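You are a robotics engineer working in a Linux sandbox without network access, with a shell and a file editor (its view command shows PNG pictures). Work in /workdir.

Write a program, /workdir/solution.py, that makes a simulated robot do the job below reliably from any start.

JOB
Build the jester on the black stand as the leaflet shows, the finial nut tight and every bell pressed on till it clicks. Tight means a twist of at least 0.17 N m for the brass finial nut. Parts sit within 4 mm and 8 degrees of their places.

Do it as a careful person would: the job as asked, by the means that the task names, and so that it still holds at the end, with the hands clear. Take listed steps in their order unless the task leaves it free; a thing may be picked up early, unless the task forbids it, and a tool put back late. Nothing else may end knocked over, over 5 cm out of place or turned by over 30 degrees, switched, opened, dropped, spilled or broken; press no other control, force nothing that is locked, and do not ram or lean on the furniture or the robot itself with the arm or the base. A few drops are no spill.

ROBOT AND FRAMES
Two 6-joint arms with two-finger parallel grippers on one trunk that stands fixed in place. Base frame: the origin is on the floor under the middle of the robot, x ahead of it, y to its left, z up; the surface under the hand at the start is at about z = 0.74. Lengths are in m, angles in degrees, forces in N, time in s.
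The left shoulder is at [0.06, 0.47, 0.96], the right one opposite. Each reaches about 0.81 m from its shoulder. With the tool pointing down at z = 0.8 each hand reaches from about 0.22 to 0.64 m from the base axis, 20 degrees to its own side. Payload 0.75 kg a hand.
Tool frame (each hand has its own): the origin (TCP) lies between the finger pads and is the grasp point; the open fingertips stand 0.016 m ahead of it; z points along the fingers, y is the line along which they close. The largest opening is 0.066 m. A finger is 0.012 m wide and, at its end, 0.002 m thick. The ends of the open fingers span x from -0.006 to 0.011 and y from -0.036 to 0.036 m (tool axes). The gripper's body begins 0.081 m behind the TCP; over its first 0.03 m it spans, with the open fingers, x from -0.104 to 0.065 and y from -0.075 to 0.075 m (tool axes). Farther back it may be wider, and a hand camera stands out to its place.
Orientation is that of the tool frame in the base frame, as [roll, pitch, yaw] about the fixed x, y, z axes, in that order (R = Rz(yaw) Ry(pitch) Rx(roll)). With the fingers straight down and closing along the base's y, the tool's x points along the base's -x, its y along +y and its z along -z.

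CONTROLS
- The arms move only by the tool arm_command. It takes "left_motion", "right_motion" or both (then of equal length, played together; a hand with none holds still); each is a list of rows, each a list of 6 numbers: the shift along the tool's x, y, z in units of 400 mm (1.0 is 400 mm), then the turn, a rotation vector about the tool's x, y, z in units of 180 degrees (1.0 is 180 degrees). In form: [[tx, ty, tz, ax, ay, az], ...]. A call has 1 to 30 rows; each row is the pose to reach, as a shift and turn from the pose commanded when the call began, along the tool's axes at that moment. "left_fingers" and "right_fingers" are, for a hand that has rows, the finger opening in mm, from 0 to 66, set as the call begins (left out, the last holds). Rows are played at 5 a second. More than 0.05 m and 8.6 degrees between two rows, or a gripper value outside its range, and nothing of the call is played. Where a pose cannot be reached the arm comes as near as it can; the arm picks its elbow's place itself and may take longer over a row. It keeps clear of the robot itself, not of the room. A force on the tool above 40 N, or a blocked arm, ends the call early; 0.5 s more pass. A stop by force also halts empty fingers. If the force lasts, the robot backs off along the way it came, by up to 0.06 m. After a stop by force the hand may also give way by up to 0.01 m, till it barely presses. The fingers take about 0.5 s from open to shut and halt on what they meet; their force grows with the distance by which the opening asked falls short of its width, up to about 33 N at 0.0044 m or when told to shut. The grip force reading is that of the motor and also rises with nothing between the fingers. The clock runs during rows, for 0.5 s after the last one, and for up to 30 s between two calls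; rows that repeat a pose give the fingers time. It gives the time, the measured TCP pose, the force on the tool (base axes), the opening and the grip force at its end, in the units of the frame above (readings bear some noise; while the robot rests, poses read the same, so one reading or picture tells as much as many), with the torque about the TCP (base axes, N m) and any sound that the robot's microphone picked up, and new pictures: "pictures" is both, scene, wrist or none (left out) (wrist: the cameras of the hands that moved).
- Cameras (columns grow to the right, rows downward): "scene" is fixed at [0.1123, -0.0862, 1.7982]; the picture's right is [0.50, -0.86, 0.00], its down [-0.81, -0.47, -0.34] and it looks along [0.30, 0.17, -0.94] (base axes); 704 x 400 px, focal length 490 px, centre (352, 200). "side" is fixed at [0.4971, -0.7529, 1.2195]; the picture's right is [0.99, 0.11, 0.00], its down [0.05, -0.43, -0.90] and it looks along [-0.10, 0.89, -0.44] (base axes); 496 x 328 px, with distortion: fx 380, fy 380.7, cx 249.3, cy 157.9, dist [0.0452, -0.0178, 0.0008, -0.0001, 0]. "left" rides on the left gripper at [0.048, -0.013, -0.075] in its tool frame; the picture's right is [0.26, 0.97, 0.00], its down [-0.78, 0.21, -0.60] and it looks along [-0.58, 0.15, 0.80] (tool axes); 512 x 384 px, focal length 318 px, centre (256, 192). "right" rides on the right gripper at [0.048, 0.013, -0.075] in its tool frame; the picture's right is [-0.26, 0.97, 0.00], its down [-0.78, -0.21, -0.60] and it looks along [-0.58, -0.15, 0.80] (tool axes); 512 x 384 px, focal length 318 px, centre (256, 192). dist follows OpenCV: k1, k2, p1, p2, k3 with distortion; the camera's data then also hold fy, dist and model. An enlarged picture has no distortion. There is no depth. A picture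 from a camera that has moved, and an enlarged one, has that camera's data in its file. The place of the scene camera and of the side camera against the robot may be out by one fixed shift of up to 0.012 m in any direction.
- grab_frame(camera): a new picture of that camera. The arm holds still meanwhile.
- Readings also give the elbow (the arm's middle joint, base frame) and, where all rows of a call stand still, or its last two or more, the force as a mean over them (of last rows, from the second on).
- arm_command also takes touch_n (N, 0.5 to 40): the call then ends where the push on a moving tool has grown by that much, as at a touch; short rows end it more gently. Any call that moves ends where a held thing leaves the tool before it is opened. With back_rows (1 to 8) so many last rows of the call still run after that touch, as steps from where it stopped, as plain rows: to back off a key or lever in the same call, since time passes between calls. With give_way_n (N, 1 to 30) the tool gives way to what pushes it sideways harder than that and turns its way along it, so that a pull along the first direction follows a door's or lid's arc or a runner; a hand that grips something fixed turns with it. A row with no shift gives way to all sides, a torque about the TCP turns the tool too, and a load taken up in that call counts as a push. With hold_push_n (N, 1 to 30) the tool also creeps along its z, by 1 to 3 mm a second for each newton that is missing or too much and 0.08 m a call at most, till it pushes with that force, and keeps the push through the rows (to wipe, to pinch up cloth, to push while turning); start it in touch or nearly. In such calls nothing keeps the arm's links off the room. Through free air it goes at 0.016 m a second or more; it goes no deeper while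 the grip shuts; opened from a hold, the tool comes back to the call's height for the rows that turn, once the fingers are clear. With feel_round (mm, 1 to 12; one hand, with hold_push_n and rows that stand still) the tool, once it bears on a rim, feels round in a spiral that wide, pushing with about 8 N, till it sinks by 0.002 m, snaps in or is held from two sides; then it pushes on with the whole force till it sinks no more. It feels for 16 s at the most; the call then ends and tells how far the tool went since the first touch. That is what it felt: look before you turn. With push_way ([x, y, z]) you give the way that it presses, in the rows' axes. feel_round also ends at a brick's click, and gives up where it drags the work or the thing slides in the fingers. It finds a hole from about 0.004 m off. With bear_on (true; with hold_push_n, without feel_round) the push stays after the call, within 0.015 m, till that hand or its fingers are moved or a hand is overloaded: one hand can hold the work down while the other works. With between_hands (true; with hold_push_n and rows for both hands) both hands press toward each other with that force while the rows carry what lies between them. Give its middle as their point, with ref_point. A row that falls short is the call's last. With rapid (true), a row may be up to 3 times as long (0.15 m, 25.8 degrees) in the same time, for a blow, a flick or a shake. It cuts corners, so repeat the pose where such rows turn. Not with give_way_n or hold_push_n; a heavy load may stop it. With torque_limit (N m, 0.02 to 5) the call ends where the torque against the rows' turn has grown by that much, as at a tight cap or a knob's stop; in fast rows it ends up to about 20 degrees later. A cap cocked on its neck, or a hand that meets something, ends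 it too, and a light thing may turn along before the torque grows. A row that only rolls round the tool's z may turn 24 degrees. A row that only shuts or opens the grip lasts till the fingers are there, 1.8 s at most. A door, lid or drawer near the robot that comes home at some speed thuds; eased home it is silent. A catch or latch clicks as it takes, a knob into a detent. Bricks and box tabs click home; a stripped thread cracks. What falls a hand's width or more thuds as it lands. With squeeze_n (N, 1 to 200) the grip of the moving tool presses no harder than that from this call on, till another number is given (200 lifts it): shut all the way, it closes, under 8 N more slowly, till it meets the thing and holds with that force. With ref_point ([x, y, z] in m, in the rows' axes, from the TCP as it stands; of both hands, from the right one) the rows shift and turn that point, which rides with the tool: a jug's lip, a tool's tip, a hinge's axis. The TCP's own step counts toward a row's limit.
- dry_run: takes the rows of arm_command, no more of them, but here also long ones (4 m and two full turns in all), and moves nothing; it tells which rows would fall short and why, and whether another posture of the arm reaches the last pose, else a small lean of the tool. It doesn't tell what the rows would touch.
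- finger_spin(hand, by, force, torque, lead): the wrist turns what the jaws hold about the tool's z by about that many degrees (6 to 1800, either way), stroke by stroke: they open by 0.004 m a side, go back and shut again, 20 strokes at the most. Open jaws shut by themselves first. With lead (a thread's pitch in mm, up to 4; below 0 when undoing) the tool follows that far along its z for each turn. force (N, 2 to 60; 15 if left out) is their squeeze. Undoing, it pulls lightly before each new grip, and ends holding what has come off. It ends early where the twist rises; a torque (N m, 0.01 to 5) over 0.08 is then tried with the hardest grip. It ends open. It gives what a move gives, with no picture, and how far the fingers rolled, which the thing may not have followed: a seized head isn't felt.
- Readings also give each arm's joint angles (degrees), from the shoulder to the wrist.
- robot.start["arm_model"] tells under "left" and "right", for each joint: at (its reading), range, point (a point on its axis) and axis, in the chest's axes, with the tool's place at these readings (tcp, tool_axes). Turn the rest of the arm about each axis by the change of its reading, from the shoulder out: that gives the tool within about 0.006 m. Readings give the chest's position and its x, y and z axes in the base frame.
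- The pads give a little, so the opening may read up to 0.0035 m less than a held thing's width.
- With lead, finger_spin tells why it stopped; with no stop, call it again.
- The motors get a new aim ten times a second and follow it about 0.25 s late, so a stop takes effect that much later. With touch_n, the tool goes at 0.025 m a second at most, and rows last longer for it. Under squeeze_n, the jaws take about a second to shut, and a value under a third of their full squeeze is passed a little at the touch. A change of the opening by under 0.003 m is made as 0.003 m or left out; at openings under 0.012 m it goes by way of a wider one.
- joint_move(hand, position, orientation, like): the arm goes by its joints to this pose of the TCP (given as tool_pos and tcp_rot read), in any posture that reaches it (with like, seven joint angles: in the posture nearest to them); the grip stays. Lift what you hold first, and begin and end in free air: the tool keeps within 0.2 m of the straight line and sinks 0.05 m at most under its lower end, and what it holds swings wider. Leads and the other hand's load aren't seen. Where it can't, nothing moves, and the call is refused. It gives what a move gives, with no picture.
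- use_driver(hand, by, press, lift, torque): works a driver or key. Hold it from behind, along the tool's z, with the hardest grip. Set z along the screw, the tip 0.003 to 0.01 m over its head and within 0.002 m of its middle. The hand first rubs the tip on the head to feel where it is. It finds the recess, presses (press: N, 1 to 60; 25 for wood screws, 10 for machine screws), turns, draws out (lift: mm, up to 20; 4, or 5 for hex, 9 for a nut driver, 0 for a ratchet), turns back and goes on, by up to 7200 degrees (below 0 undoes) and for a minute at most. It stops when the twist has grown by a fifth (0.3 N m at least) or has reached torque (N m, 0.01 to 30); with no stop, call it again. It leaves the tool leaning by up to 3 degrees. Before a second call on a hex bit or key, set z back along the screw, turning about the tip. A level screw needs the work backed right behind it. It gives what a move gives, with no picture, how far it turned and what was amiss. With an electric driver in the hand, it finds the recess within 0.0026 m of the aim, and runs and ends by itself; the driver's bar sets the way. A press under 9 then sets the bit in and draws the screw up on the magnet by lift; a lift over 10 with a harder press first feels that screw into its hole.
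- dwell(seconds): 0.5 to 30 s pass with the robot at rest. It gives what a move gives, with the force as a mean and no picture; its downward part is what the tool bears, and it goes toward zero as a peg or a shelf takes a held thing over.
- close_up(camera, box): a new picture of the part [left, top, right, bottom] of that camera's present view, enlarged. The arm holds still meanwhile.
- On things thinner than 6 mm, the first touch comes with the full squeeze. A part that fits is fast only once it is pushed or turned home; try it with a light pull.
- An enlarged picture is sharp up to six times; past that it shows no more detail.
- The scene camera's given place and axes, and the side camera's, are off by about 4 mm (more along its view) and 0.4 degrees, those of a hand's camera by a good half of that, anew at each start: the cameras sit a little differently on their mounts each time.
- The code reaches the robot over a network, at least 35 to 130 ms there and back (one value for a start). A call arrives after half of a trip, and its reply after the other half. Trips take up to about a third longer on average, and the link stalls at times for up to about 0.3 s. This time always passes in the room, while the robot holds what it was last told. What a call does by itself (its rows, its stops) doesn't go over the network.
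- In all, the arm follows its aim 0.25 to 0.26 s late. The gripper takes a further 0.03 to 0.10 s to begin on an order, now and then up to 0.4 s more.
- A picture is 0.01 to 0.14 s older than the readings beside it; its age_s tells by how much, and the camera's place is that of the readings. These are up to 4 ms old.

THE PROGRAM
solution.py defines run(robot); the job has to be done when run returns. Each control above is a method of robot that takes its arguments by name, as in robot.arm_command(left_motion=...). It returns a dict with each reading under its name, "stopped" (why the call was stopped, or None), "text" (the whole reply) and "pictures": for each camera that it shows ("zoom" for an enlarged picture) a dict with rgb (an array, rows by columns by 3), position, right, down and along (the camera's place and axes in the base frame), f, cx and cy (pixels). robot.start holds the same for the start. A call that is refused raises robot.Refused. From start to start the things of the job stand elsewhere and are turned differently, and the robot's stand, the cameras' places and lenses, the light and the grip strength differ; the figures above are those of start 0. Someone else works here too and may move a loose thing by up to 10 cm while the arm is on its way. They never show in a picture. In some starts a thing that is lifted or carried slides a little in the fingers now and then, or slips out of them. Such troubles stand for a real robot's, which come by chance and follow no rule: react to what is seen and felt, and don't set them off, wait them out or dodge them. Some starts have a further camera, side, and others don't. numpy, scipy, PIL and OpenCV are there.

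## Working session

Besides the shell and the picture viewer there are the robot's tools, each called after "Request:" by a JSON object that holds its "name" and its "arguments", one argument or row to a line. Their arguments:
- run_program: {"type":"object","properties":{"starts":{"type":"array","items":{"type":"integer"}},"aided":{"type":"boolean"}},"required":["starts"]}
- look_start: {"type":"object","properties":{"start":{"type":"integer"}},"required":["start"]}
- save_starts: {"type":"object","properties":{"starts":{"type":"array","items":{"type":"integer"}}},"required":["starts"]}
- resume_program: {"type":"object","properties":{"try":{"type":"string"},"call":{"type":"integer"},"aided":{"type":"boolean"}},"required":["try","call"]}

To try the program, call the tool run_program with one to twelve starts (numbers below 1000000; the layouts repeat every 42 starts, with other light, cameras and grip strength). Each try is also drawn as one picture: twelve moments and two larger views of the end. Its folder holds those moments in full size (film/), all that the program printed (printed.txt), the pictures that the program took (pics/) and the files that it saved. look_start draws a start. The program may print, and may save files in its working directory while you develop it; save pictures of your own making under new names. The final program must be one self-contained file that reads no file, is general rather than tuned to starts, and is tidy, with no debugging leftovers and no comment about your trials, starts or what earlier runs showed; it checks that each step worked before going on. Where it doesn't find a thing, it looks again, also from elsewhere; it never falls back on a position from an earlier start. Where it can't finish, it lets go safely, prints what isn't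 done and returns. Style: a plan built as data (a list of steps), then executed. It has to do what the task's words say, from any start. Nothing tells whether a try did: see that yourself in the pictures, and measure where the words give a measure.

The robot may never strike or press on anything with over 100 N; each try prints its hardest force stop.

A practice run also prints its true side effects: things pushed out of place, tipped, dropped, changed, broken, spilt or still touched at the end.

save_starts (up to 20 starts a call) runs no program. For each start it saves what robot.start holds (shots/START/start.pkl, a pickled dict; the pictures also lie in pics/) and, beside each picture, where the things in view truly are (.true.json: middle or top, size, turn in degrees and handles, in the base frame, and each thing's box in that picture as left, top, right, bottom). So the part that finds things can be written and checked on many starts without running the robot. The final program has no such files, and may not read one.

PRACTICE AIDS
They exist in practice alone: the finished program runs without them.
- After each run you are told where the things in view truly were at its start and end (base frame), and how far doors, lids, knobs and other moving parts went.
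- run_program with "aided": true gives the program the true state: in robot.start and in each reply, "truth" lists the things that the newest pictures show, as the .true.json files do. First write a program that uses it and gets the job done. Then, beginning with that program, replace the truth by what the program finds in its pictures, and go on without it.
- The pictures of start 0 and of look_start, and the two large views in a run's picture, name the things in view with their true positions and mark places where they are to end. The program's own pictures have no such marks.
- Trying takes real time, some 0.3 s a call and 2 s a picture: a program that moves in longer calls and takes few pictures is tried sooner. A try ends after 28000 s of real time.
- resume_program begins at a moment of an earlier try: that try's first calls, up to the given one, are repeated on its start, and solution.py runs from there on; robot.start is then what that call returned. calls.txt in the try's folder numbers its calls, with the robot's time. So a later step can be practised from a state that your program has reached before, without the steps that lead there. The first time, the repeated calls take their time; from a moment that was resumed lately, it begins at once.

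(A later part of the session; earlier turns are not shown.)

```bash
cd /workdir; cat src/a_geometry.py src/b_shapes.py
```

```text
"""Builds the jester on its stand, step by step as the leaflet shows."""
import itertools
import re
from dataclasses import dataclass

import cv2
import numpy as np
from numpy.linalg import norm
from scipy.interpolate import CubicSpline
from scipy.ndimage import gaussian_filter1d
from scipy.spatial import cKDTree
from scipy.spatial.transform import Rotation

MM = 1e-3
DEG = np.pi / 180
X, Y, Z = np.eye(3)
TABLE_Z = 0.740
MAT_Z = 0.749
MAT_HALF = np.array([0.16, 0.40])
FULLY_OPEN = 0.066


class Setback(Exception):
    """An attempt did not work; the step may be tried again."""


# ---------------------------------------------------------------- frames

def unit(v):
    v = np.asarray(v, float)
    return v / np.maximum(norm(v, axis=-1, keepdims=True), 1e-12)


def dot(a, b):
    return np.einsum('...i,...i', a, b)


def frame(rotvec=(0, 0, 0), origin=(0, 0, 0)):
    """4 x 4 frames from rotation vectors and origins; both may be stacks."""
    rotvec, origin = np.broadcast_arrays(np.asarray(rotvec, float), np.asarray(origin, float))
    lead = rotvec.shape[:-1]
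    out = np.zeros(lead + (4, 4))
    out[..., :3, :3] = Rotation.from_rotvec(rotvec.reshape(-1, 3).copy()).as_matrix().reshape(lead + (3, 3))
    out[..., :3, 3] = origin
    out[..., 3, 3] = 1
    return out


def axes(x, y, z, origin):
    columns = np.stack(np.broadcast_arrays(x, y, z, origin), -1)
    return np.concatenate([columns, np.broadcast_to([0, 0, 0, 1.], columns.shape[:-2] + (1, 4))], -2)


def shift(by):
    return axes(X, Y, Z, np.asarray(by, float))


def turn(axis, angle):
    return frame(np.multiply.outer(angle, axis))


def inverse(pose):
    return np.linalg.inv(pose)


def origin(pose):
    return pose[..., :3, 3]


def swing(pose, vectors):
    return vectors @ np.swapaxes(pose[..., :3, :3], -1, -2)


def carry(pose, points):
    points = np.asarray(points, float)
    return swing(pose, points) + (origin(pose) if points.ndim == 1 else origin(pose)[..., None, :])


def rotvec_of(pose):
    return Rotation.from_matrix(pose[..., :3, :3].reshape(-1, 3, 3)).as_rotvec().reshape(pose.shape[:-2] + (3,))


def gap(start, end):
    """Shift and turn (outer axes, about the frame's own origin) that lead from start to end."""
    return np.concatenate([origin(end) - origin(start), rotvec_of(end @ inverse(start))], -1)


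def nudged(pose, step):
    """The converse of gap."""
    step = np.asarray(step, float)
    out = frame(step[..., 3:]) @ pose
    out[..., :3, 3] = origin(pose) + step[..., :3]
    return out


def spread(metres, degrees):
    """Covariance of a pose from the standard deviations of its shift and turn."""
    return np.diag(np.r_[np.broadcast_to(metres, 3), np.broadcast_to(degrees, 3) * DEG] ** 2)


def azimuth(v):
    return np.arctan2(v[..., 1], v[..., 0])


def wrapped(value, period=2 * np.pi):
    return (value + period / 2) % period - period / 2


def lattice(*ranges):
    return np.array(list(itertools.product(*ranges)), float)


def tool_axes(heading, tilt, roll=0.):
    """Fingers down, leaning by tilt toward the heading, then rolled about themselves."""
    return turn(Z, heading) @ turn(Y, np.pi - np.asarray(tilt)) @ turn(Z, roll)


# ---------------------------------------------------------------- shapes

ANY, PURPLE, YELLOW, RED, GREEN, WHITE, DARK, WOOD, SILVER = PAINTS = range(9)


def polygon(radii, count):
    """Points round a closed outline whose corners lie at equal angles."""
    angles = np.linspace(0, 2 * np.pi, len(radii) + 1)
    corners = np.append(radii, radii[0]) * np.exp(1j * angles)
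    return np.interp(np.arange(count) * 2 * np.pi / count, angles, corners)


def square(side):
    return [side / 2, side / 2 ** 0.5] * 4


def loft(sections, paints, count=32, at=(0, 0)):
    """Level outlines (radius or corner radii, height; in mm), and the paint between each two."""
    rings = []
    for radii, height in sections:
        flat = polygon(radii if np.ndim(radii) else [radii] * count, count) + complex(*at)
        rings.append(np.stack([flat.real, flat.imag, np.full(count, height)], -1))
    return np.array(rings) * MM, paints


def bar(sections, paint=DARK):
    """A closed run of rectangles (height, x from, x to, y from, y to; in mm)."""
    rings = [[(x1, y0, z), (x1, y1, z), (x0, y1, z), (x0, y0, z)] for z, x0, x1, y0, y1 in sections]
    ends = [0.99 * np.mean(ring, 0) + 0.01 * np.array(ring) for ring in (rings[0], rings[-1])]
    return np.array(ends[:1] + rings + ends[1:]) * MM, paint


def subdivided(counts):
    """For items cut into so many pieces: each piece's item, and the share of it at the piece's middle."""
    item = np.repeat(np.arange(len(counts)), counts)
    return item, (np.arange(len(item)) - (np.cumsum(counts) - counts)[item] + 0.5) / counts[item]


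class Shape:
    """A painted surface of four-cornered faces, with points along its edges and all over its skin."""

    def __init__(self, *lofts, grain=2 * MM, middle=None):
        quads, paints, neighbours = [], [], []
        for rings, paint in lofts:
            ahead = np.roll(rings, -1, 1)
            faces = np.stack([rings[:-1], ahead[:-1], ahead[1:], rings[1:]], 2)
            index = sum(map(len, quads)) + np.arange(faces[..., 0, 0].size).reshape(faces.shape[:2])
            neighbours.append(np.stack([np.roll(index, -1, 1), np.r_[index[1:], index[-1:]]], -1).reshape(-1, 2))
            paints.append(np.array([np.broadcast_to(p, index.shape[1]) for p in
                                    (paint if isinstance(paint, list) else [paint] * len(index))]).ravel())
            quads.append(faces.reshape(-1, 4, 3))
        self.quads, self.paints = np.concatenate(quads), np.concatenate(paints)
        a, b, c, d = np.moveaxis(self.quads, 1, 0)
        self.normals = unit(np.cross(c - a, d - b))
        self.middle = (a.min(0) + c.max(0)) / 2 if middle is None else middle
        self.radius = norm(self.quads - self.middle, axis=-1).max()

        starts, runs = np.r_[b, c], np.r_[c - b, d - c]
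        lengths = norm(runs, axis=1)
        counts = (lengths / (0.7 * grain)).astype(int) + 1
        edge, share = subdivided(counts)
        self.points, self.runs = starts[edge] + share[:, None] * runs[edge], (runs / counts[:, None])[edge]
        self.sides = np.stack([np.tile(np.arange(len(a)), 2), np.concatenate(neighbours).T.ravel()], -1)[edge]
        self.marked = ((dot(*self.normals[self.sides.T]) < np.cos(28 * DEG))
                       | np.not_equal(*self.paints[self.sides.T]))

        face, u = subdivided((np.maximum(norm(b - a, axis=1), norm(c - d, axis=1)) * 2 / grain).astype(int) + 1)
        low, high = a[face] + u[:, None] * (b - a)[face], d[face] + u[:, None] * (c - d)[face]
        strip, v = subdivided((norm(high - low, axis=1) * 2 / grain).astype(int) + 1)
        skin = low[strip] + v[:, None] * (high - low)[strip]
        kept = sparse(skin, grain)
        self.skin, self.skin_faces = skin[kept], face[strip[kept]]


def sparse(points, grain):
    """The numbers of some of the points, about a grain apart."""
    return np.unique(np.round(points / grain) @ [1, 1e3, 1e6], return_index=True)[1]


def thinned(points, grain):
    return points[sparse(points, grain)]


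def ring_of(radius, count, first=0.):
    angles = first + np.arange(count) * 2 * np.pi / count
    return radius * np.stack([np.cos(angles), np.sin(angles)], -1)


def bored(sections, paints, count=32):
    """A loft with the square hole for the post through it."""
    ends = [(square(8.4), sections[k][1]) for k in (0, -1)]
    return loft(ends[:1] + sections + ends[::-1], [ANY] + paints + [DARK], count)


def dots(radius):
    return [loft([(1.8, 4), (1.8, 4.02), (0.01, 4.02)], WHITE, 8, at) for at in ring_of(radius, 8)]


def pin(x, y, z):
    return loft([(2.3, z), (2.3, z + 3.2), (1.2, z + PIN_LENGTH), (0.01, z + PIN_LENGTH)], ANY, 12, (x, y))


def ruff_shape():
    rim, field = [58, 42.1, 76, 42.1] * 4, [55.15, 39.4, 70.55, 39.4] * 4
    plate = bored([(rim, 0), (rim, 4), (field, 4), (15, 4), (15, 14.6), (11, 16)], [YELLOW] * 2 + [PURPLE] * 4)
    return Shape(plate, *dots(39), *[pin(*at) for at in RUFF_PINS])


def frill_shape():
    rim = [45, 29.1] * 8
    return Shape(bored([(rim, 0), (rim, 4), (13, 4), (13, 11.6), (9.5, 13)], [YELLOW] * 5), *dots(30.4))


def head_shape():
    heights = np.linspace(0, 56, 15)
    radii = CubicSpline(np.linspace(0, 56, 7), [12.7, 23.15, 26.55, 27.87, 27.7, 26.35, 24])(heights)
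    face = np.where(abs(wrapped(np.arange(0.5, 48) * 7.5 - 45, 360)) < 97.5, WHITE, DARK)
    return Shape(bored(list(zip(radii, heights)), [face] * 15, 48))


def crown_shape():
    band = bored([(29.4, 0), (29.5, 2.5), (30.1, 18.2), (30.2, 20.4), (28.6, 22)], [YELLOW, ANY, YELLOW, RED, RED], 48)
    hole = [(square(8.5), 22.02), (square(8.4), 22.02), (0.01, 22.02)]
    return Shape(band, *[loft(hole, [RED, DARK], 8, at) for at in ring_of(CROWN_HOLE[0], 4)])


def nut_shape():
    sections = [(0.01, 0), (11.3, 0), (12.5, 2.2), (12.5, 13.7), (4.8, 17.3), (6.5, 21.6), (4, 25.7), (0.01, 26.8)]
    return Shape(loft(sections, YELLOW), grain=1.5 * MM)


def bell_shape(radius, middle, paint):
    def arc(start, end, count):
        return [(radius * np.cos(a), middle + radius * np.sin(a)) for a in np.linspace(start, end, count)]

    body = arc(np.arcsin((4.6 - middle) / radius), -0.06, 5) + [(radius + 0.55, middle)] + arc(0.06, 1.57, 9)
    return Shape(loft([(0.01, 4), (2.5, 0), (6.25, 0), (6.25, 4)] + body, paint, 24), grain=1.5 * MM, middle=middle * MM * Z)


def horn_line(u):
    """Middle, direction and radius (mm) of a horn, from its foot (0) to its tip (8)."""
    knots = [(0, 0, 3.45, 8.4), (0.5, 0, 11.5, 8.6), (3.8, 0, 20.7, 8.3), (9.25, 0, 29.05, 7.65), (17.25, 0, 35.5, 7.05),
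             (25.4, 0, 40.5, 6.45), (33.15, 0, 45.75, 5.85), (38.15, 0, 52.55, 5), (38.85, 0, 58.5, 4.65)]
    line = CubicSpline(range(9), knots, bc_type=((1, [0, 0, 8.5, 0]), (1, [0, 0, 6.5, -0.4])))
    return line(u)[:, :3], unit(line(u, 1)[:, :3]), line(u)[:, 3]


def horn_shape(paint):
    middles, ways, radii = horn_line(np.linspace(0, 8, 25))
    rings = middles[:, None] + radii[:, None, None] * (ring_of(1, 20) @ np.stack([np.cross(Y, ways), 0 * ways + Y], 1))
    tenon = loft([(0.01, -TENON), (square(5.6), -TENON), (square(8.1), 3 - TENON), (square(8.1), 0)], WOOD, 8)
    bands = [loft([(0.01, low), (radius, low), (radius, high), (0.01, high)], YELLOW, 20, (x, 0))
             for x, radius, low, high in ((0, 8.4, 0, 3.45), (HORN_PIN[0], 5.45, 58.5, HORN_PIN[2]))]
    return Shape((rings * MM, paint), tenon, *bands, pin(*HORN_PIN), grain=1.5 * MM)


def stand_shape():
    foot = loft([(70, 0), (70, 12), (60, 15), (24.3, 17.3), (19.8, 29), (22, 37), (22, 38), (square(8), 38)], DARK, 48)
    post = loft([(square(8), 38), (square(8), 141), (square(5.6), 144), (0.01, 144)], YELLOW, 8)
    return Shape(foot, post, loft([(2.9, 144), (2.9, 154.4), (1.9, 156), (0.01, 156)], YELLOW, 16))


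def leaflet_shape():
    """With its prop; only the foot of the page is painted, as the hands' cameras see little more."""
    sections = [(height, 0.577 * height, 155, -210, 210) for height in (0, 60, 260)]
    return Shape(bar(sections, [ANY, (ANY, ANY, WHITE, ANY), ANY, ANY]), grain=6 * MM)


def finger_shape(sides, opening=0):
    """One finger or both; only the edges of the front part are exact, so only those are kept."""
    rim = [(-1.4, 16), (8.4, 16), (20, -37.5), (28, -42), (31, -50), (24, -72), (-20, -72), (-25, -50), (-22, -37.5)]
    slot = [(2.1, -1.6), (2.2, -1.6), (9, -37.5), (11, -43), (19, -50), (19, -53), (-13, -53), (-13, -50), (-12, -37.5)]
    inner, outer = [7, 5.75, -0.1], [26, 22.7, 1.9]
    rings = np.array([[(x, opening / 2 + np.interp(z, [-72, -37.5, 16], depths), z) for x, z in outline]
                      for outline, depths in ((rim, inner), (rim, outer), (slot, outer), (slot, inner), (rim, inner),
                                              (rim, np.add(inner, 0.01)))])
    shape = Shape(*[(rings[:, ::side] * [MM, side * MM, MM], DARK) for side in sides], grain=3 * MM)
    front = shape.points[:, 2] > -26 * MM
    shape.points, shape.runs, shape.sides, shape.marked = (
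        values[front] for values in (shape.points, shape.runs, shape.sides, shape.marked))
    shape.skin = np.r_[shape.points, thinned(shape.skin, 7 * MM)]
    return shape


POST_TOP = 156
PIN_LENGTH = 4.8
TENON = 18.3
RUFF_PINS = np.c_[ring_of(57, 4, 45 * DEG), [4] * 4]
CROWN_HOLE = np.array([22, 0, 22])
HORN_PIN = np.array([38.85, 0, 60.2])
FINGERS = {side: finger_shape([side]) for side in (1, -1)}
OPEN = finger_shape((1, -1), 66.4)
FINGERTIP = np.array([3.3, 0, 16]) * MM
PALM = Shape(bar([(-101, -19, 27, -76, 76), (-74, -19, 27, -76, 76)]),
             bar([(-94, 27, 66, -26, 26), (-72, 42, 62, -26, 26)]),
             bar([(-136, -39, 14, -18, 18), (-86, -39, 14, -18, 18)]),
             bar([(-140, -80, -39, -22, 22), (-120, -108, -39, -22, 22), (-96, -98, -90, -22, 22)]),
             loft([(1, -235), (38, -225), (38, -136), (1, -136)], DARK, 8), grain=12 * MM)
HAND = np.r_[finger_shape((1, -1), 16).skin, finger_shape((1, -1), 30).skin, PALM.skin]
FOREARM = Shape(bar([(-30, -20, 290, -35, 35), (30, -20, 290, -35, 35)]), grain=25 * MM)


# ---------------------------------------------------------------- kinds of things and how they are held

@dataclass
class Grasps:
    """Tool frames in a thing's own, each with the width held, the opening for going round it, and a cost."""
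    frame: np.ndarray
    width: np.ndarray
    opening: np.ndarray
    cost: np.ndarray

    def __getitem__(self, which):
        return Grasps(self.frame[which], self.width[which], self.opening[which], self.cost[which])


@dataclass(eq=False)
class Kind:
    """clarity: the share of its edges that a good close picture shows; lean: how far it may lie tilted;
    makeshifts: grasps that only serve to get it out of an awkward place."""
    name: str
    shape: Shape
    paint: int
    symmetry: int
    clarity: float
    lean: int = 0
    grasps: Grasps = None
    makeshifts: Grasps = None


@dataclass(eq=False)
class Thing:
    """host: the thing on which it has been fitted; lay: its pose when it was last picked up."""
    kind: Kind
    pose: np.ndarray
    host: 'Thing' = None
    lay: np.ndarray = None
    tries: int = 0

    @property
    def body(self):
        return self.kind.shape, self.pose

    @property
    def middle(self):
        return carry(self.pose, self.kind.shape.middle)


def round_grasps(width, height, floor, headings=range(0, 360, 15)):
    """Across a round body at a height, the fingertips staying above the floor (mm); from the side for a fallen one."""
    heading, pitch = lattice(headings, np.r_[np.arange(-52.5, 53, 7.5), -125, -100, -75, 75, 100, 125]).T * DEG
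    beyond = np.minimum((height - floor - 5 * abs(np.sin(pitch))) / np.cos(pitch), height - floor)
    beyond = np.where(abs(pitch) < 1, beyond, 0.6 * (height - floor)) * MM
    grasps = shift(height * MM * Z) @ tool_axes(heading, pitch) @ shift(beyond[:, None] * Z - FINGERTIP)
    widths = np.full(len(grasps), width * MM)
    return Grasps(grasps, widths, np.minimum(widths + 10 * MM, FULLY_OPEN), np.minimum(2.5 * (pitch - 0.1) ** 2, 4))


def horn_grasps(places, skews, depths, slack):
    """Across the horn at places along it, so many degrees askew, the fingertips so many mm past its middle."""
    line, _, girths = horn_line(np.linspace(0, 8, 31))
    line, girths = np.r_[line, np.outer([-3, -7, -11, -15], Z)], np.r_[girths, [4.7] * 4]
    roll, pitch, flip = lattice(range(0, 360, 12), range(-60, 61, 10), [0, 180]).T * DEG
    found = []
    for u, skew, depth in itertools.product(places, skews, depths):
        (middle,), (way,), (radius,) = horn_line([u]) if u > 0 else ([-11 * Z], [Z], [4.1])
        tips = (axes(way, Y, np.cross(way, Y), middle * MM) @ turn(X, roll) @ tool_axes(skew * DEG, pitch, flip)
                @ shift((depth - 2.5 * abs(np.sin(pitch)))[:, None] * MM * Z))
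        x, y, z = np.moveaxis(carry(inverse(tips), line * MM), -1, 0) / MM
        outside = np.hypot(np.maximum(z, 0), np.maximum(abs(x) - 5 + 0.3 * np.minimum(z, 0), 0))
        bulge = abs(y) + np.sqrt(np.maximum(girths ** 2 - outside ** 2, 0)) + 0.1 * np.minimum(z + 5, 0)
        excess = np.maximum(np.where(outside < girths, bulge, 0).max(1) - radius, 0)
        costs = pitch ** 2 + 0.5 * excess + 0.08 * (u - 2.8) ** 2 + ((5 - depth) / 3) ** 2
        columns = tips @ shift(-FINGERTIP), 0 * costs + 2 * MM * radius, 2 * MM * (radius + excess + slack), costs
        found.append([column[excess < 1.3 + 0.2 * abs(skew)] for column in columns])
    return Grasps(*map(np.concatenate, zip(*found)))


HORN_GRASPS = (horn_grasps(np.arange(0.8, 6.1, 0.75), [0], [5], 4),
               horn_grasps([-1, 0.7, 1.6, 2.5, 3.4, 4.3, 5.2, 6.1, 7], [-36, -18, 0, 18, 36], [3, 0.5], 2.2))
ROUND = 24
CLEAR_OF_NOSE = [*range(0, 91, 15), *range(180, 271, 15)]
LEAFLET = Kind('leaflet', leaflet_shape(), WHITE, 1, 0.6)
RACK = Kind('rack', Shape(bar([(z, -50, 50, -110, 110) for z in (0, 24)], WOOD), grain=3 * MM), WOOD, 2, 0.8)
STAND = Kind('stand', stand_shape(), DARK, 4, 0.62)
RUFF = Kind('ruff', ruff_shape(), PURPLE, 4, 0.36, 5, round_grasps(30, 11, 5.5))
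FRILL = Kind('frill', frill_shape(), YELLOW, 4, 0.55, 10, round_grasps(26, 9.5, 5.2))
HEAD = Kind('head', head_shape(), WHITE, 1, 0.6, 120, round_grasps(55.6, 31, 20, CLEAR_OF_NOSE))
CROWN = Kind('crown', crown_shape(), RED, 4, 0.4, 10, round_grasps(59.6, 12, 4))
NUT = Kind('nut', nut_shape(), YELLOW, ROUND, 0.52, 120, round_grasps(25, 9, 3))
SILVER_BELL = Kind('silver bell', bell_shape(9.5, 12.15, SILVER), SILVER, ROUND, 0.46, 120, round_grasps(19, 12.2, 5.5))
GOLD_BELL = Kind('gold bell', bell_shape(8.5, 11.3, YELLOW), YELLOW, ROUND, 0.5, 120, round_grasps(17, 11.3, 5))
RED_HORN = Kind('red horn', horn_shape(RED), RED, 1, 0.6, 150, *HORN_GRASPS)
GREEN_HORN = Kind('green horn', horn_shape(GREEN), GREEN, 1, 0.52, 150, *HORN_GRASPS)
HORNS, BELLS = (RED_HORN, GREEN_HORN), (SILVER_BELL, GOLD_BELL)
```

```bash
cd /workdir; cat src/c_chain.py src/d_picture.py src/e_fit.py
```

```text
# ---------------------------------------------------------------- kinematics

JOINT_AXES = np.array([Z, Y, Y, X, Y, X])
TOOL_AXES = axes(-Z, Y, X, np.zeros(3))
JOINT_LIMITS = np.array([[-170, -95, 22, -165, 14, -168], [170, 67, 170, 165, 121, 168]]) * DEG


class Chain:
    """An arm's geometry: as its motors read it, and as it truly is once calibrated."""

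    def __init__(self, model, chest, mount):
        points = np.array(model['point'])
        self.shoulder = points[1] + chest
        self.upper, self.fore = norm(points[3] - points[1]), norm(points[5] - points[3])
        self.hand = norm(model['tcp'] - points[5])
        rise = points[3] - points[1]
        self.crook = np.arctan2(dot(np.cross(Z, rise), model['axis'][1]), rise[2]) - model['at'][1] * DEG
        self.links = np.array([shift(self.shoulder), np.eye(4),
                               shift(carry(turn(Y, self.crook), self.upper * Z)) @ turn(Y, -np.pi / 2),
                               shift(self.fore * X), np.eye(4), np.eye(4)])
        self.last_link = shift(self.hand * X) @ TOOL_AXES
        self.mount = self.true_mount = mount
        self.assume(np.zeros((7, 6)))
        doubt = np.tile([1 * MM] * 3 + [0.15 * DEG] * 3, (7, 1))
        doubt[:6, 3:] += JOINT_AXES * np.array([[1], [1], [1], [3], [3], [4]]) * DEG
        doubt[0] = [15 * MM, 15 * MM, 5 * MM, 0.5 * DEG, 0.5 * DEG, 1.5 * DEG]
        doubt[6] = [2.5 * MM] * 3 + [0.25 * DEG] * 3
        self.doubt = doubt.ravel()
        self.covariance = np.diag(self.doubt ** 2)

    def assume(self, errors):
        """Takes these shifts and turns of the six links and of the camera for the true ones."""
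        flaws = frame(errors[:, 3:], errors[:, :3])
        self.errors, self.true_links, self.lens = errors, self.links @ flaws[:6], self.true_mount @ flaws[6]

    def fix_camera(self, mount):
        self.true_mount = mount
        self.doubt[-6:] = [0.4 * MM] * 3 + [0.1 * DEG] * 3
        self.assume(np.r_[self.errors[:6], np.zeros((1, 6))])

    def frames(self, q, true=True):
        """The frame before each joint, then the tool's."""
        out, pose = [], np.eye(4)
        turns = frame(q[..., None] * JOINT_AXES)
        for k, link in enumerate(self.true_links if true else self.links):
            out.append(pose @ link)
            pose = out[k] @ turns[..., k, :, :]
        return out + [pose @ self.last_link]

    def tool(self, q, true=True):
        return self.frames(q, true)[6]

    def jacobian(self, q, point=(0, 0, 0)):
        """Shift and turn, for each joint, of a point that rides with the tool."""
        frames = self.frames(q)
        ways = np.array([swing(f, axis) for f, axis in zip(frames, JOINT_AXES)])
        arms = carry(frames[6], point) - origin(np.array(frames[:6]))
        return np.vstack([np.cross(ways, arms).T, ways.T])

    def read_joints(self, pose):
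        """Joint angles at which the motors read this tool pose; elbow up and wrist bent down."""
        wrist = origin(pose) - self.hand * pose[..., :3, 2] - self.shoulder
        far = norm(wrist, axis=-1)
        bend = np.arccos(np.clip((far ** 2 - self.upper ** 2 - self.fore ** 2) / (2 * self.upper * self.fore), -1, 1))
        lean = np.arccos(wrist[..., 2] / far) - np.arctan2(self.fore * np.sin(bend),
                                                           self.upper + self.fore * np.cos(bend))
        waist = azimuth(wrist)
        r = turn(Y, np.pi / 2 - lean - bend) @ turn(Z, -waist) @ pose @ TOOL_AXES.T
        return np.stack([waist, lean - self.crook, bend + self.crook, np.arctan2(r[..., 1, 0], -r[..., 2, 0]),
                         np.arccos(np.clip(r[..., 0, 0], -1, 1)), np.arctan2(r[..., 0, 1], r[..., 0, 2])], -1)

    def joints(self, pose, rounds=3):
        """Joint angles that truly bring the tool to this pose."""
        q = self.read_joints(pose)
        for _ in range(rounds):
            q = self.read_joints(pose @ inverse(self.tool(q)) @ self.tool(q, true=False))
        return q

    def predict(self, q):
        """The camera's true pose, and how it depends on the errors."""
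        frames = self.frames(q)
        camera = frames[6] @ self.lens
        blocks = []
        for f in frames[:6] + [camera]:
            ways = np.broadcast_to(swing(f, np.eye(3)), camera[..., :3, :3].shape)
            blocks.append(np.block([[ways, 0 * ways], [np.cross(ways, origin(camera - f)[..., None, :]), ways]]))
        return camera, np.concatenate(blocks, -2).swapaxes(-1, -2)

    def calibrate(self, sightings):
        """Fits the errors to (joint angles, camera pose seen, its covariance); returns each one's misfit."""
        q, seen, covariances = map(np.array, zip(*sightings))
        weights = np.linalg.inv(covariances + READING_NOISE)
        for wariness in (0, 0, 0.05, 0.05):
            cameras, slopes = self.predict(q)
            offs = gap(cameras, seen)
            misfits = np.einsum('ni,nij,nj->n', offs, weights, offs)
            weighted = slopes.swapaxes(1, 2) @ weights / (1 + wariness * misfits)[:, None, None]
            self.covariance = np.linalg.inv(np.diag(self.doubt ** -2.) + (weighted @ slopes).sum(0))
            pull = np.einsum('nij,nj->i', weighted, offs) - self.errors.ravel() / self.doubt ** 2
            self.assume(self.errors + (self.covariance @ pull).reshape(7, 6))
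        return misfits


READING_NOISE = spread(0.25 * MM, 0.05)


def leeway(q):
    """How far the nearest joint is from its limit."""
    return np.minimum(q - JOINT_LIMITS[0], JOINT_LIMITS[1] - q).min(-1)


def strain(q):
    """How awkward a posture is; infinite where the arm cannot take it."""
    cost = (q[..., 3] / 1.6) ** 2 + (q[..., 5] / 2.8) ** 2 + np.exp(-leeway(q) / (12 * DEG))
    return np.where(leeway(q) > 0, cost, np.inf)


# ---------------------------------------------------------------- pictures and the mat's grid

GRID_PITCH = 0.05
GRID_LINES = (np.array([-150.5, -100, -50, 0, 50, 100, 150.5]) * MM,
              np.r_[-390.8, np.arange(-350, 351, 50), 390.2] * MM)
MAT_COLOUR = np.array([110., 126., 126.])


def stated_pose(data):
    pose = axes(data['right'], data['down'], data['along'], data['position'])
    return frame(rotvec_of(pose), origin(pose))


def sample(image, uv):
    """Bilinear samples of an image at a stack of pixel places; nothing outside."""
    flat = np.clip(uv.reshape(-1, 2), -9, 9999).astype(np.float32)
    rows = np.resize(flat, (len(flat) // 1024 + 1, 1024, 2))
    values = cv2.remap(image, rows, None, cv2.INTER_LINEAR)
    return values.reshape((-1,) + image.shape[2:])[:len(flat)].reshape(uv.shape[:-1] + image.shape[2:])


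def ramp(value, low, high):
    return np.clip((value - low) / (high - low), 0, 1)


def likenesses(colours):
    """For each paint, how well these colours go with it (0 to 1)."""
    if not colours.size:
        return np.zeros((len(PAINTS),) + colours.shape[:-1])
    hue, depth, light = np.moveaxis(cv2.cvtColor(colours, cv2.COLOR_RGB2HSV), -1, 0)

    def tint(middle, half, least):
        return ramp(abs(wrapped(hue - middle, 360)), 1.5 * half, half) * ramp(depth, least - 0.12, least)

    pale = ramp(depth, 0.36, 0.26)
    return np.array([np.ones_like(hue), tint(272, 22, 0.3), tint(47, 14, 0.58), tint(353, 14, 0.42),
                     tint(148, 22, 0.42), pale * ramp(light, 95, 135), ramp(light, 110, 70),
                     tint(36, 13, 0.25) * ramp(depth, 0.75, 0.62), np.ones_like(hue)])


class Picture:
    """A picture with its camera's pose, which may be out by slack; its colours are balanced by gain."""

    def __init__(self, data, pose, gain=1., slack=0.4 * MM):
        self.data, self.pose, self.slack = data, pose, slack
        self.rgb = (data['rgb'] * gain).astype(np.float32)
        self.focal = data['f']
        self.centre = np.array([data['cx'], data['cy']]) - 0.5
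        self.size = np.array(self.rgb.shape[1::-1])
        self.hands = []
        self.blurs = {}

    def blurred(self, stride):
        level = round(2 * np.log2(stride))
        if level not in self.blurs:
            self.blurs[level] = cv2.GaussianBlur(self.rgb, (0, 0), 0.6 * 2 ** (level / 2))
        return self.blurs[level]

    def project(self, points):
        local = (points - origin(self.pose)) @ self.pose[:3, :3]
        return local[..., :2] / np.maximum(local[..., 2:], 1e-4) * self.focal + self.centre

    def shows(self, uv, margin=2):
        return ((uv > margin) & (uv < self.size - 1 - margin)).all(-1)

    def local_rays(self, uv):
        return np.concatenate([(uv - self.centre) / self.focal, np.ones(uv.shape[:-1] + (1,))], -1)

    def on_level(self, uv, height):
        return on_level(self.pose, self.local_rays(uv), height)

    def pixels(self, stride):
        rows, columns = np.mgrid[0:self.size[1]:stride, 0:self.size[0]:stride]
        return np.stack([columns.ravel(), rows.ravel()], -1)

    def covered(self, bodies):
        """The pixels that show any of the (shape, pose) bodies, with a small margin."""
        mask = np.zeros(self.rgb.shape[:2], np.uint8)
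        for shape, pose in bodies:
            corners = carry(pose, shape.quads[:, 0])
            corners = corners[carry(inverse(self.pose), corners)[:, 2] > 5 * MM]
            if len(corners):
                cv2.fillConvexPoly(mask, cv2.convexHull(np.round(self.project(corners)).astype(np.int32)), 1)
        return cv2.dilate(mask, np.ones((7, 7))) > 0

    def balance(self, places):
        """The gain that gives the mat its colour, if most of these places that are not hidden show it."""
        colours = sample(self.rgb, self.project(places))
        return MAT_COLOUR / np.median(colours[colours[:, 1] > 0.6 * np.percentile(colours[colours[:, 1] > 0, 1], 75)], 0)

    def ground(self):
        """+1 where the picture has the mat's colour, -1 where it has the table's."""
        red, green, blue = np.moveaxis(cv2.GaussianBlur(self.rgb, (0, 0), 1.5) + 1, -1, 0)
        mat = (red < 1.08 * blue) & (blue < 1.45 * red) & (green ** 2 > 0.95 * red * blue) & (abs(green - 125) < 55)
        wood = (red > 1.25 * blue) & (red < 2.1 * blue) & (green > 95)
        return mat.astype(np.float32) - wood

    def grid_points(self, reach):
        """Middles of the thin light lines on the mat, and the direction across each."""
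        width = max(1.3, 0.0005 * self.focal / reach)
        light = cv2.GaussianBlur(np.log(self.rgb.sum(2) + 10), (0, 0), width)
        dy, dx = np.gradient(light)
        (dxy, dxx), dyy = np.gradient(dx), np.gradient(dy, axis=0)
        angle = 0.5 * np.arctan2(-2 * dxy, dyy - dxx)
        split = np.hypot((dxx - dyy) / 2, dxy)
        curve = (dxx + dyy) / 2 - split - 1e-9
        offset = -(dx * np.cos(angle) + dy * np.sin(angle)) / curve
        on_mat = cv2.erode((self.ground() > 0).astype(np.uint8), np.ones((int(7 * width),) * 2), borderValue=0) > 0
        strength = -curve * width ** 2
        floor = max(0.007, 3 * np.median(abs(strength[on_mat]))) if on_mat.any() else 1
        rows, columns = np.nonzero(on_mat & (abs(offset) < 0.55) & (strength > floor) & (split > -0.3 * curve))
        across = np.stack([np.cos(angle[rows, columns]), np.sin(angle[rows, columns])], -1)
        return np.stack([columns, rows], -1) + across * offset[rows, columns, None], across


def on_level(pose, local_rays, height):
    """Where rays from a camera meet a level plane."""
    rays, start = swing(pose, local_rays), origin(pose)[..., None, :]
    return start + rays * (height - start[..., 2:]) / np.minimum(rays[..., 2:], -1e-3)


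def box_sum(image, size):
    return cv2.boxFilter(image, -1, size, normalize=False, borderType=cv2.BORDER_CONSTANT)


def find_mat(pictures):
    """The mat's frame as a fixed camera shows it, and the share of the mat that is seen."""
    cell = 4 * MM
    xs, ys = np.arange(0.15, 0.85, cell), np.arange(-0.8, 0.8, cell)
    ground = np.sign(sum(picture.ground() for picture in pictures))
    inner = tuple(int(n) | 1 for n in 2 * MAT_HALF[::-1] / cell)
    outer = tuple(n + 12 for n in inner)
    places = np.stack(np.broadcast_arrays(xs[:, None], ys, MAT_Z), -1)
    found = []
    for yaw in np.arange(-8, 8.1, 0.5) * DEG:
        turned = carry(turn(Z, yaw), places)
        plan = sample(ground, pictures[0].project(turned))
        inside = box_sum(plan, inner)
        score = 3 * inside - 2 * box_sum(plan, outer)
        best = np.unravel_index(score.argmax(), score.shape)
        found.append((score[best], frame(yaw * Z, turned[best]), inside[best] / np.prod(inner)))
    return max(found, key=lambda f: f[0])[1:]


def grid_guess(picture, rays, along, pose):
    """A first camera pose over the mat (in its frame) when the given one may be several degrees out."""
    tilts = np.arange(-6, 6.1, 2)
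    poses = nudged(pose, lattice([0], [0], [-0.006, 0.006], tilts * DEG, tilts * DEG, np.arange(-12, 12.1, 1.5) * DEG))
    stride = len(rays) // 700 + 1
    rays, along = rays[::stride], along[::stride]
    run = abs(on_level(pose, along, 0) - on_level(pose, rays, 0))
    family = np.stack([run[:, 0] < run[:, 1], run[:, 0] >= run[:, 1]], -1)
    waves = (np.exp(2j * np.pi / GRID_PITCH * on_level(poses, rays, 0)[..., :2]) * family).sum(1)
    best = abs(waves).sum(1).argmax()
    slides = (lattice([-1, 0, 1], [-1, 0, 1]) - np.angle(waves[best]) / (2 * np.pi)) * GRID_PITCH
    pixels = picture.pixels(4)
    places = on_level(poses[best], picture.local_rays(pixels), 0)[:, :2]
    inside = (abs(places + slides[:, None]) < MAT_HALF).all(-1)
    agreement = inside @ sample(picture.ground(), pixels) - 2000 * norm(slides, axis=1)
    return shift(np.r_[slides[agreement.argmax()], 0]) @ poses[best]


def locate_on_grid(picture, mat, covariance):
    """The camera's pose as the mat's grid shows it, with its covariance; None if the grid doesn't tell."""
    start = pose = inverse(mat) @ picture.pose
    uv, across = picture.grid_points(1.2 * pose[2, 3])
    near = norm(on_level(pose, picture.local_rays(uv), 0) - origin(pose), axis=1) < min(0.55, 3.5 * pose[2, 3])
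    if near.sum() < 150:
        return None
    uv, across = uv[near], across[near]
    rays, along = picture.local_rays(uv), picture.local_rays(uv + across[:, ::-1] * [-1, 1])
    beside = picture.local_rays(uv + across)
    if np.trace(covariance[3:, 3:]) > (1.2 * DEG) ** 2:
        pose = grid_guess(picture, rays, along, pose)
    prior = np.linalg.inv(100 * covariance)
    for tolerance in (6, 5, 4, 3, 2, 1.5, 1, 0.7, 0.5, 0.5):
        places = on_level(pose, rays, 0)
        run = abs(unit(on_level(pose, along, 0) - places))
        normals = np.where(run[:, :1] < run[:, 1:2], X, Y)
        offs = [places[:, k, None] - GRID_LINES[k] for k in (0, 1)]
        offs = np.stack([o[np.arange(len(o)), abs(o).argmin(1)] for o in offs], -1)
        pixel = abs(dot(on_level(pose, beside, 0) - places, normals)) + 1e-6
        misses = dot(offs, normals[:, :2]) / pixel
        arms = places - origin(pose)
        pushes = normals - Z * (dot(arms, normals) / arms[:, 2])[:, None]
        slope = np.hstack([pushes, np.cross(arms, pushes)]) / pixel[:, None]
        usable = (run[:, :2].min(1) < 0.3) & (abs(places[:, :2]) < MAT_HALF).all(1)
        weights = usable / (1 + (misses / tolerance) ** 2) ** 2 / 0.8 ** 2
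        normal = slope.T @ (slope * weights[:, None]) + prior
        pose = nudged(pose, np.linalg.solve(normal, prior @ gap(pose, start) - slope.T @ (weights * misses)))
    if (usable & (abs(misses) < 0.8)).sum() < max(120, 0.4 * len(uv)):
        return None
    to_room = np.kron(np.eye(2), mat[:3, :3])
    return mat @ pose, to_room @ np.linalg.inv(normal) @ to_room.T


# ---------------------------------------------------------------- fitting shapes to pictures

def nearest_faces(picture, bodies, uv):
    """Depth and paint of the nearest face of the (shape, pose) bodies at each pixel place."""
    depths, paints = np.full(len(uv), np.inf), np.full(len(uv), -1)
    for shape, pose in bodies if len(uv) else ():
        local = inverse(picture.pose) @ pose
        middle = carry(local, shape.middle)
        rays = picture.local_rays(uv)
        near = np.nonzero(norm(np.cross(unit(rays), middle), axis=1) < shape.radius)[0]
        if not len(near):
            continue
        quads, normals = carry(local, shape.quads), swing(local, shape.normals)
        heights = dot(quads.mean(1), normals)
        faces = np.nonzero((heights < 0) & (quads[..., 2].min(1) > MM))[0]
        corners = quads[faces, :, :2] / quads[faces, :, 2:]
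        (left, top), (right, bottom), (u, v) = corners.min(1).T, corners.max(1).T, rays[near, :2].T[..., None]
        ray, face = np.nonzero((u > left) & (u < right) & (v > top) & (v < bottom))
        ray, spokes, face = near[ray], corners[face] - rays[near[ray], None, :2], faces[face]
        ahead = np.roll(spokes, -1, 1)
        inside = (spokes[..., 0] * ahead[..., 1] < spokes[..., 1] * ahead[..., 0]).all(1)
        ray, face = ray[inside], face[inside]
        depth = heights[face] / np.minimum(dot(rays[ray], normals[face]), -1e-9)
        depth = np.clip(depth, quads[face, :, 2].min(1), quads[face, :, 2].max(1))
        np.minimum.at(depths, ray, depth)
        first = depth == depths[ray]
        paints[ray[first]] = shape.paints[face[first]]
    return depths, paints


class Edges:
    """Where a picture shows edges near those that a shape at a pose would have."""

    def __init__(self, picture, shape, pose, others, reach):
        eye = carry(inverse(pose), origin(picture.pose))
        facing = (dot(shape.normals, eye - shape.quads.mean(1)) > 0)[shape.sides]
        keep = np.nonzero(facing.any(1) & (shape.marked | ~facing.all(1)))[0]
        points = carry(pose, shape.points[keep])
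        depth = (points - origin(picture.pose)) @ picture.pose[:3, 2]
        uv = picture.project(points)
        run = picture.project(points + swing(pose, shape.runs[keep])) - uv
        across = unit(run[:, ::-1] * [-1, 1])
        outward = (facing[keep, :1].astype(int) - facing[keep, 1:]) * across * 0.1 * MM * picture.focal / depth[:, None]
        seen = picture.shows(uv, 3) & (depth > 0.02)
        bodies = [(shape, pose)] + others + picture.hands
        seen[seen] = nearest_faces(picture, bodies, (uv + outward)[seen])[0] > depth[seen] - 0.7 * MM
        keep, points, depth, self.uv, self.across = keep[seen], points[seen], depth[seen], uv[seen], across[seen]
        self.index = keep
        self.pixel = norm(eye - shape.middle) / picture.focal
        self.lengths = norm(run[seen], axis=1) * self.pixel

        stride = max(1., reach / self.pixel / 16, 0.12 * MM / self.pixel)
        self.step = stride * self.pixel
        half = int(reach / self.step) + 4
        lines = self.uv[:, None] + self.across[:, None] * np.arange(-half, half + 1)[:, None] * stride
        colours = sample(picture.blurred(stride), lines + np.multiply.outer([-0.4, 0, 0.4], run[seen, None])).mean(0)
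        change = norm(colours[:, 2:] - colours[:, :-2], axis=-1)
        before, here, after = change[:, :-2], change[:, 1:-1], change[:, 2:]
        peaks = (here > before) & (here >= after) & picture.shows(lines[:, 2:-2], 2 * stride)
        self.places = (np.arange(2 - half, half - 1) + peaks * (after - before)
                       / np.maximum(4 * here - 2 * before - 2 * after, 1e-6)) * self.step
        logs = np.log(colours + 12)
        contrast = ((logs[:, 3:-1] - logs[:, 1:-3]) ** 2).sum(-1)
        floor = 0.07 ** 2 + 20 * (np.percentile(contrast, 30) if contrast.size else 0)
        self.strengths = peaks * contrast ** 2 / (contrast ** 2 + min(floor, 0.2 ** 2) ** 2)
        paints = np.where(facing[keep], shape.paints[shape.sides[keep]], ANY)
        likeness = likenesses(colours)
        rows = np.arange(len(keep))
        for side, part in enumerate((slice(0, -4), slice(4, None))):
            own, other = paints[:, side], paints[:, 1 - side]
            self.strengths *= 0.1 + 0.9 * likeness[own, rows, part]
            self.strengths *= 1 - 0.6 * likeness[other, rows, part] * ((own != other) & (other != ANY))[:, None]

        lateral = np.c_[self.across, -dot(self.across, picture.local_rays(self.uv)[:, :2])]
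        pushes = swing(picture.pose, lateral) * (self.pixel * picture.focal / depth)[:, None]
        self.slopes = np.hstack([pushes, np.cross(points - origin(pose), pushes)])

    def support(self, moves, blur):
        """The length of edge that is borne out after each of many sets of moves across the edges."""
        if not len(self.uv):
            return np.zeros(len(moves))
        width = max(0.7, blur / self.step)
        field = np.minimum(gaussian_filter1d(self.strengths, width, mode='constant') * 2.5 * width, 1)
        field = np.pad(field, ((0, 0), (1, 1)))
        columns = np.clip(np.round(moves / self.step).astype(int) + field.shape[1] // 2, 0, field.shape[1] - 1)
        return field[np.arange(len(field)), columns] @ self.lengths

    def pulls(self, moves, blur):
        """How well each edge is borne out after these moves, and how much farther it should go."""
        misses = self.places - moves[:, None]
        shares = self.strengths * np.exp(-0.5 * misses ** 2 / (blur ** 2 + (0.6 * self.step) ** 2))
        total = shares.sum(1)
        return np.minimum(total, 1), (shares * misses).sum(1) / (total + 1e-9)


@dataclass
class Fit:
    pose: np.ndarray
    covariance: np.ndarray
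    share: float
    length: float


def fit(shape, pose, freedom, pictures, others=(), rounds=3):
    """The pose that best suits the pictures' edges; freedom's rows are the likely steps away from the given one."""
    size = len(freedom)
    state, slips = np.zeros(size), np.zeros((len(pictures), 2))
    span = np.sqrt(((freedom[:, None, :3] + np.cross(freedom[:, None, 3:], swing(pose, shape.skin[::20]))) ** 2)
                   .sum(0).max(1).mean())
    reach = np.clip(2.5 * span, 1.5 * MM, 14 * MM)
    for stage in range(rounds):
        views = [Edges(picture, shape, pose, list(others), reach) for picture in pictures]
        slopes = []
        for k, (view, picture) in enumerate(zip(views, pictures)):
            slopes.append(np.zeros((len(view.uv), size + slips.size)))
            slopes[k][:, :size] = view.slopes @ freedom.T
            slopes[k][:, size + 2 * k:size + 2 * k + 2] = view.across * picture.slack
        step = np.r_[np.zeros(size), slips.ravel()]
        if stage == 0 and span > MM:
            draws = np.random.default_rng(0).normal(size=(min(800, 10 * 3 ** size), size))
            for scale in (1.1, 0.45, 0.2):
                trials = step[:size] + np.r_[[0 * state], draws] * scale
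                marks = sum(v.support(trials @ s[:, :size].T, span * scale / 4) for v, s in zip(views, slopes))
                step[:size] = trials[np.argmax((marks + 1e-9) * np.exp(-0.01 * (trials ** 2).sum(1)))]
        for blur in np.geomspace(reach / 5, max(reach / 14, 0.2 * MM), 6):
            normal, pull = np.eye(len(step)), -step - np.r_[state, 0 * slips.ravel()]
            length = 0.
            for view, slope in zip(views, slopes):
                borne, misses = view.pulls(slope @ step, blur)
                length += borne @ view.lengths
                weights = borne * view.lengths / (2 * MM) / (blur ** 2 + (0.6 * view.step) ** 2)
                normal, pull = normal + slope.T @ (slope * weights[:, None]), pull + slope.T @ (weights * misses)
            step += np.linalg.solve(normal, pull)
        pose, state, slips = nudged(pose, step[:size] @ freedom), state + step[:size], step[size:]
        reach = max(reach / 3, 1.2 * MM)
    covariance = freedom.T @ np.linalg.inv(normal)[:size, :size] @ freedom
    return Fit(pose, covariance, length / (sum(view.lengths.sum() for view in views) + 5 * MM), length)


def free(metres, degrees, pose=np.eye(4), about=(0, 0, 0)):
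    """Likely steps: along and about a frame's axes, the turns centred this far from the fitted origin."""
    ways = pose[:3, :3].T
    steps = np.block([[ways, np.zeros((3, 3))], [np.cross(about, ways), ways]])
    sizes = np.r_[np.broadcast_to(metres, 3), np.broadcast_to(degrees, 3) * DEG]
    return (steps * sizes[:, None])[sizes > 0]
```

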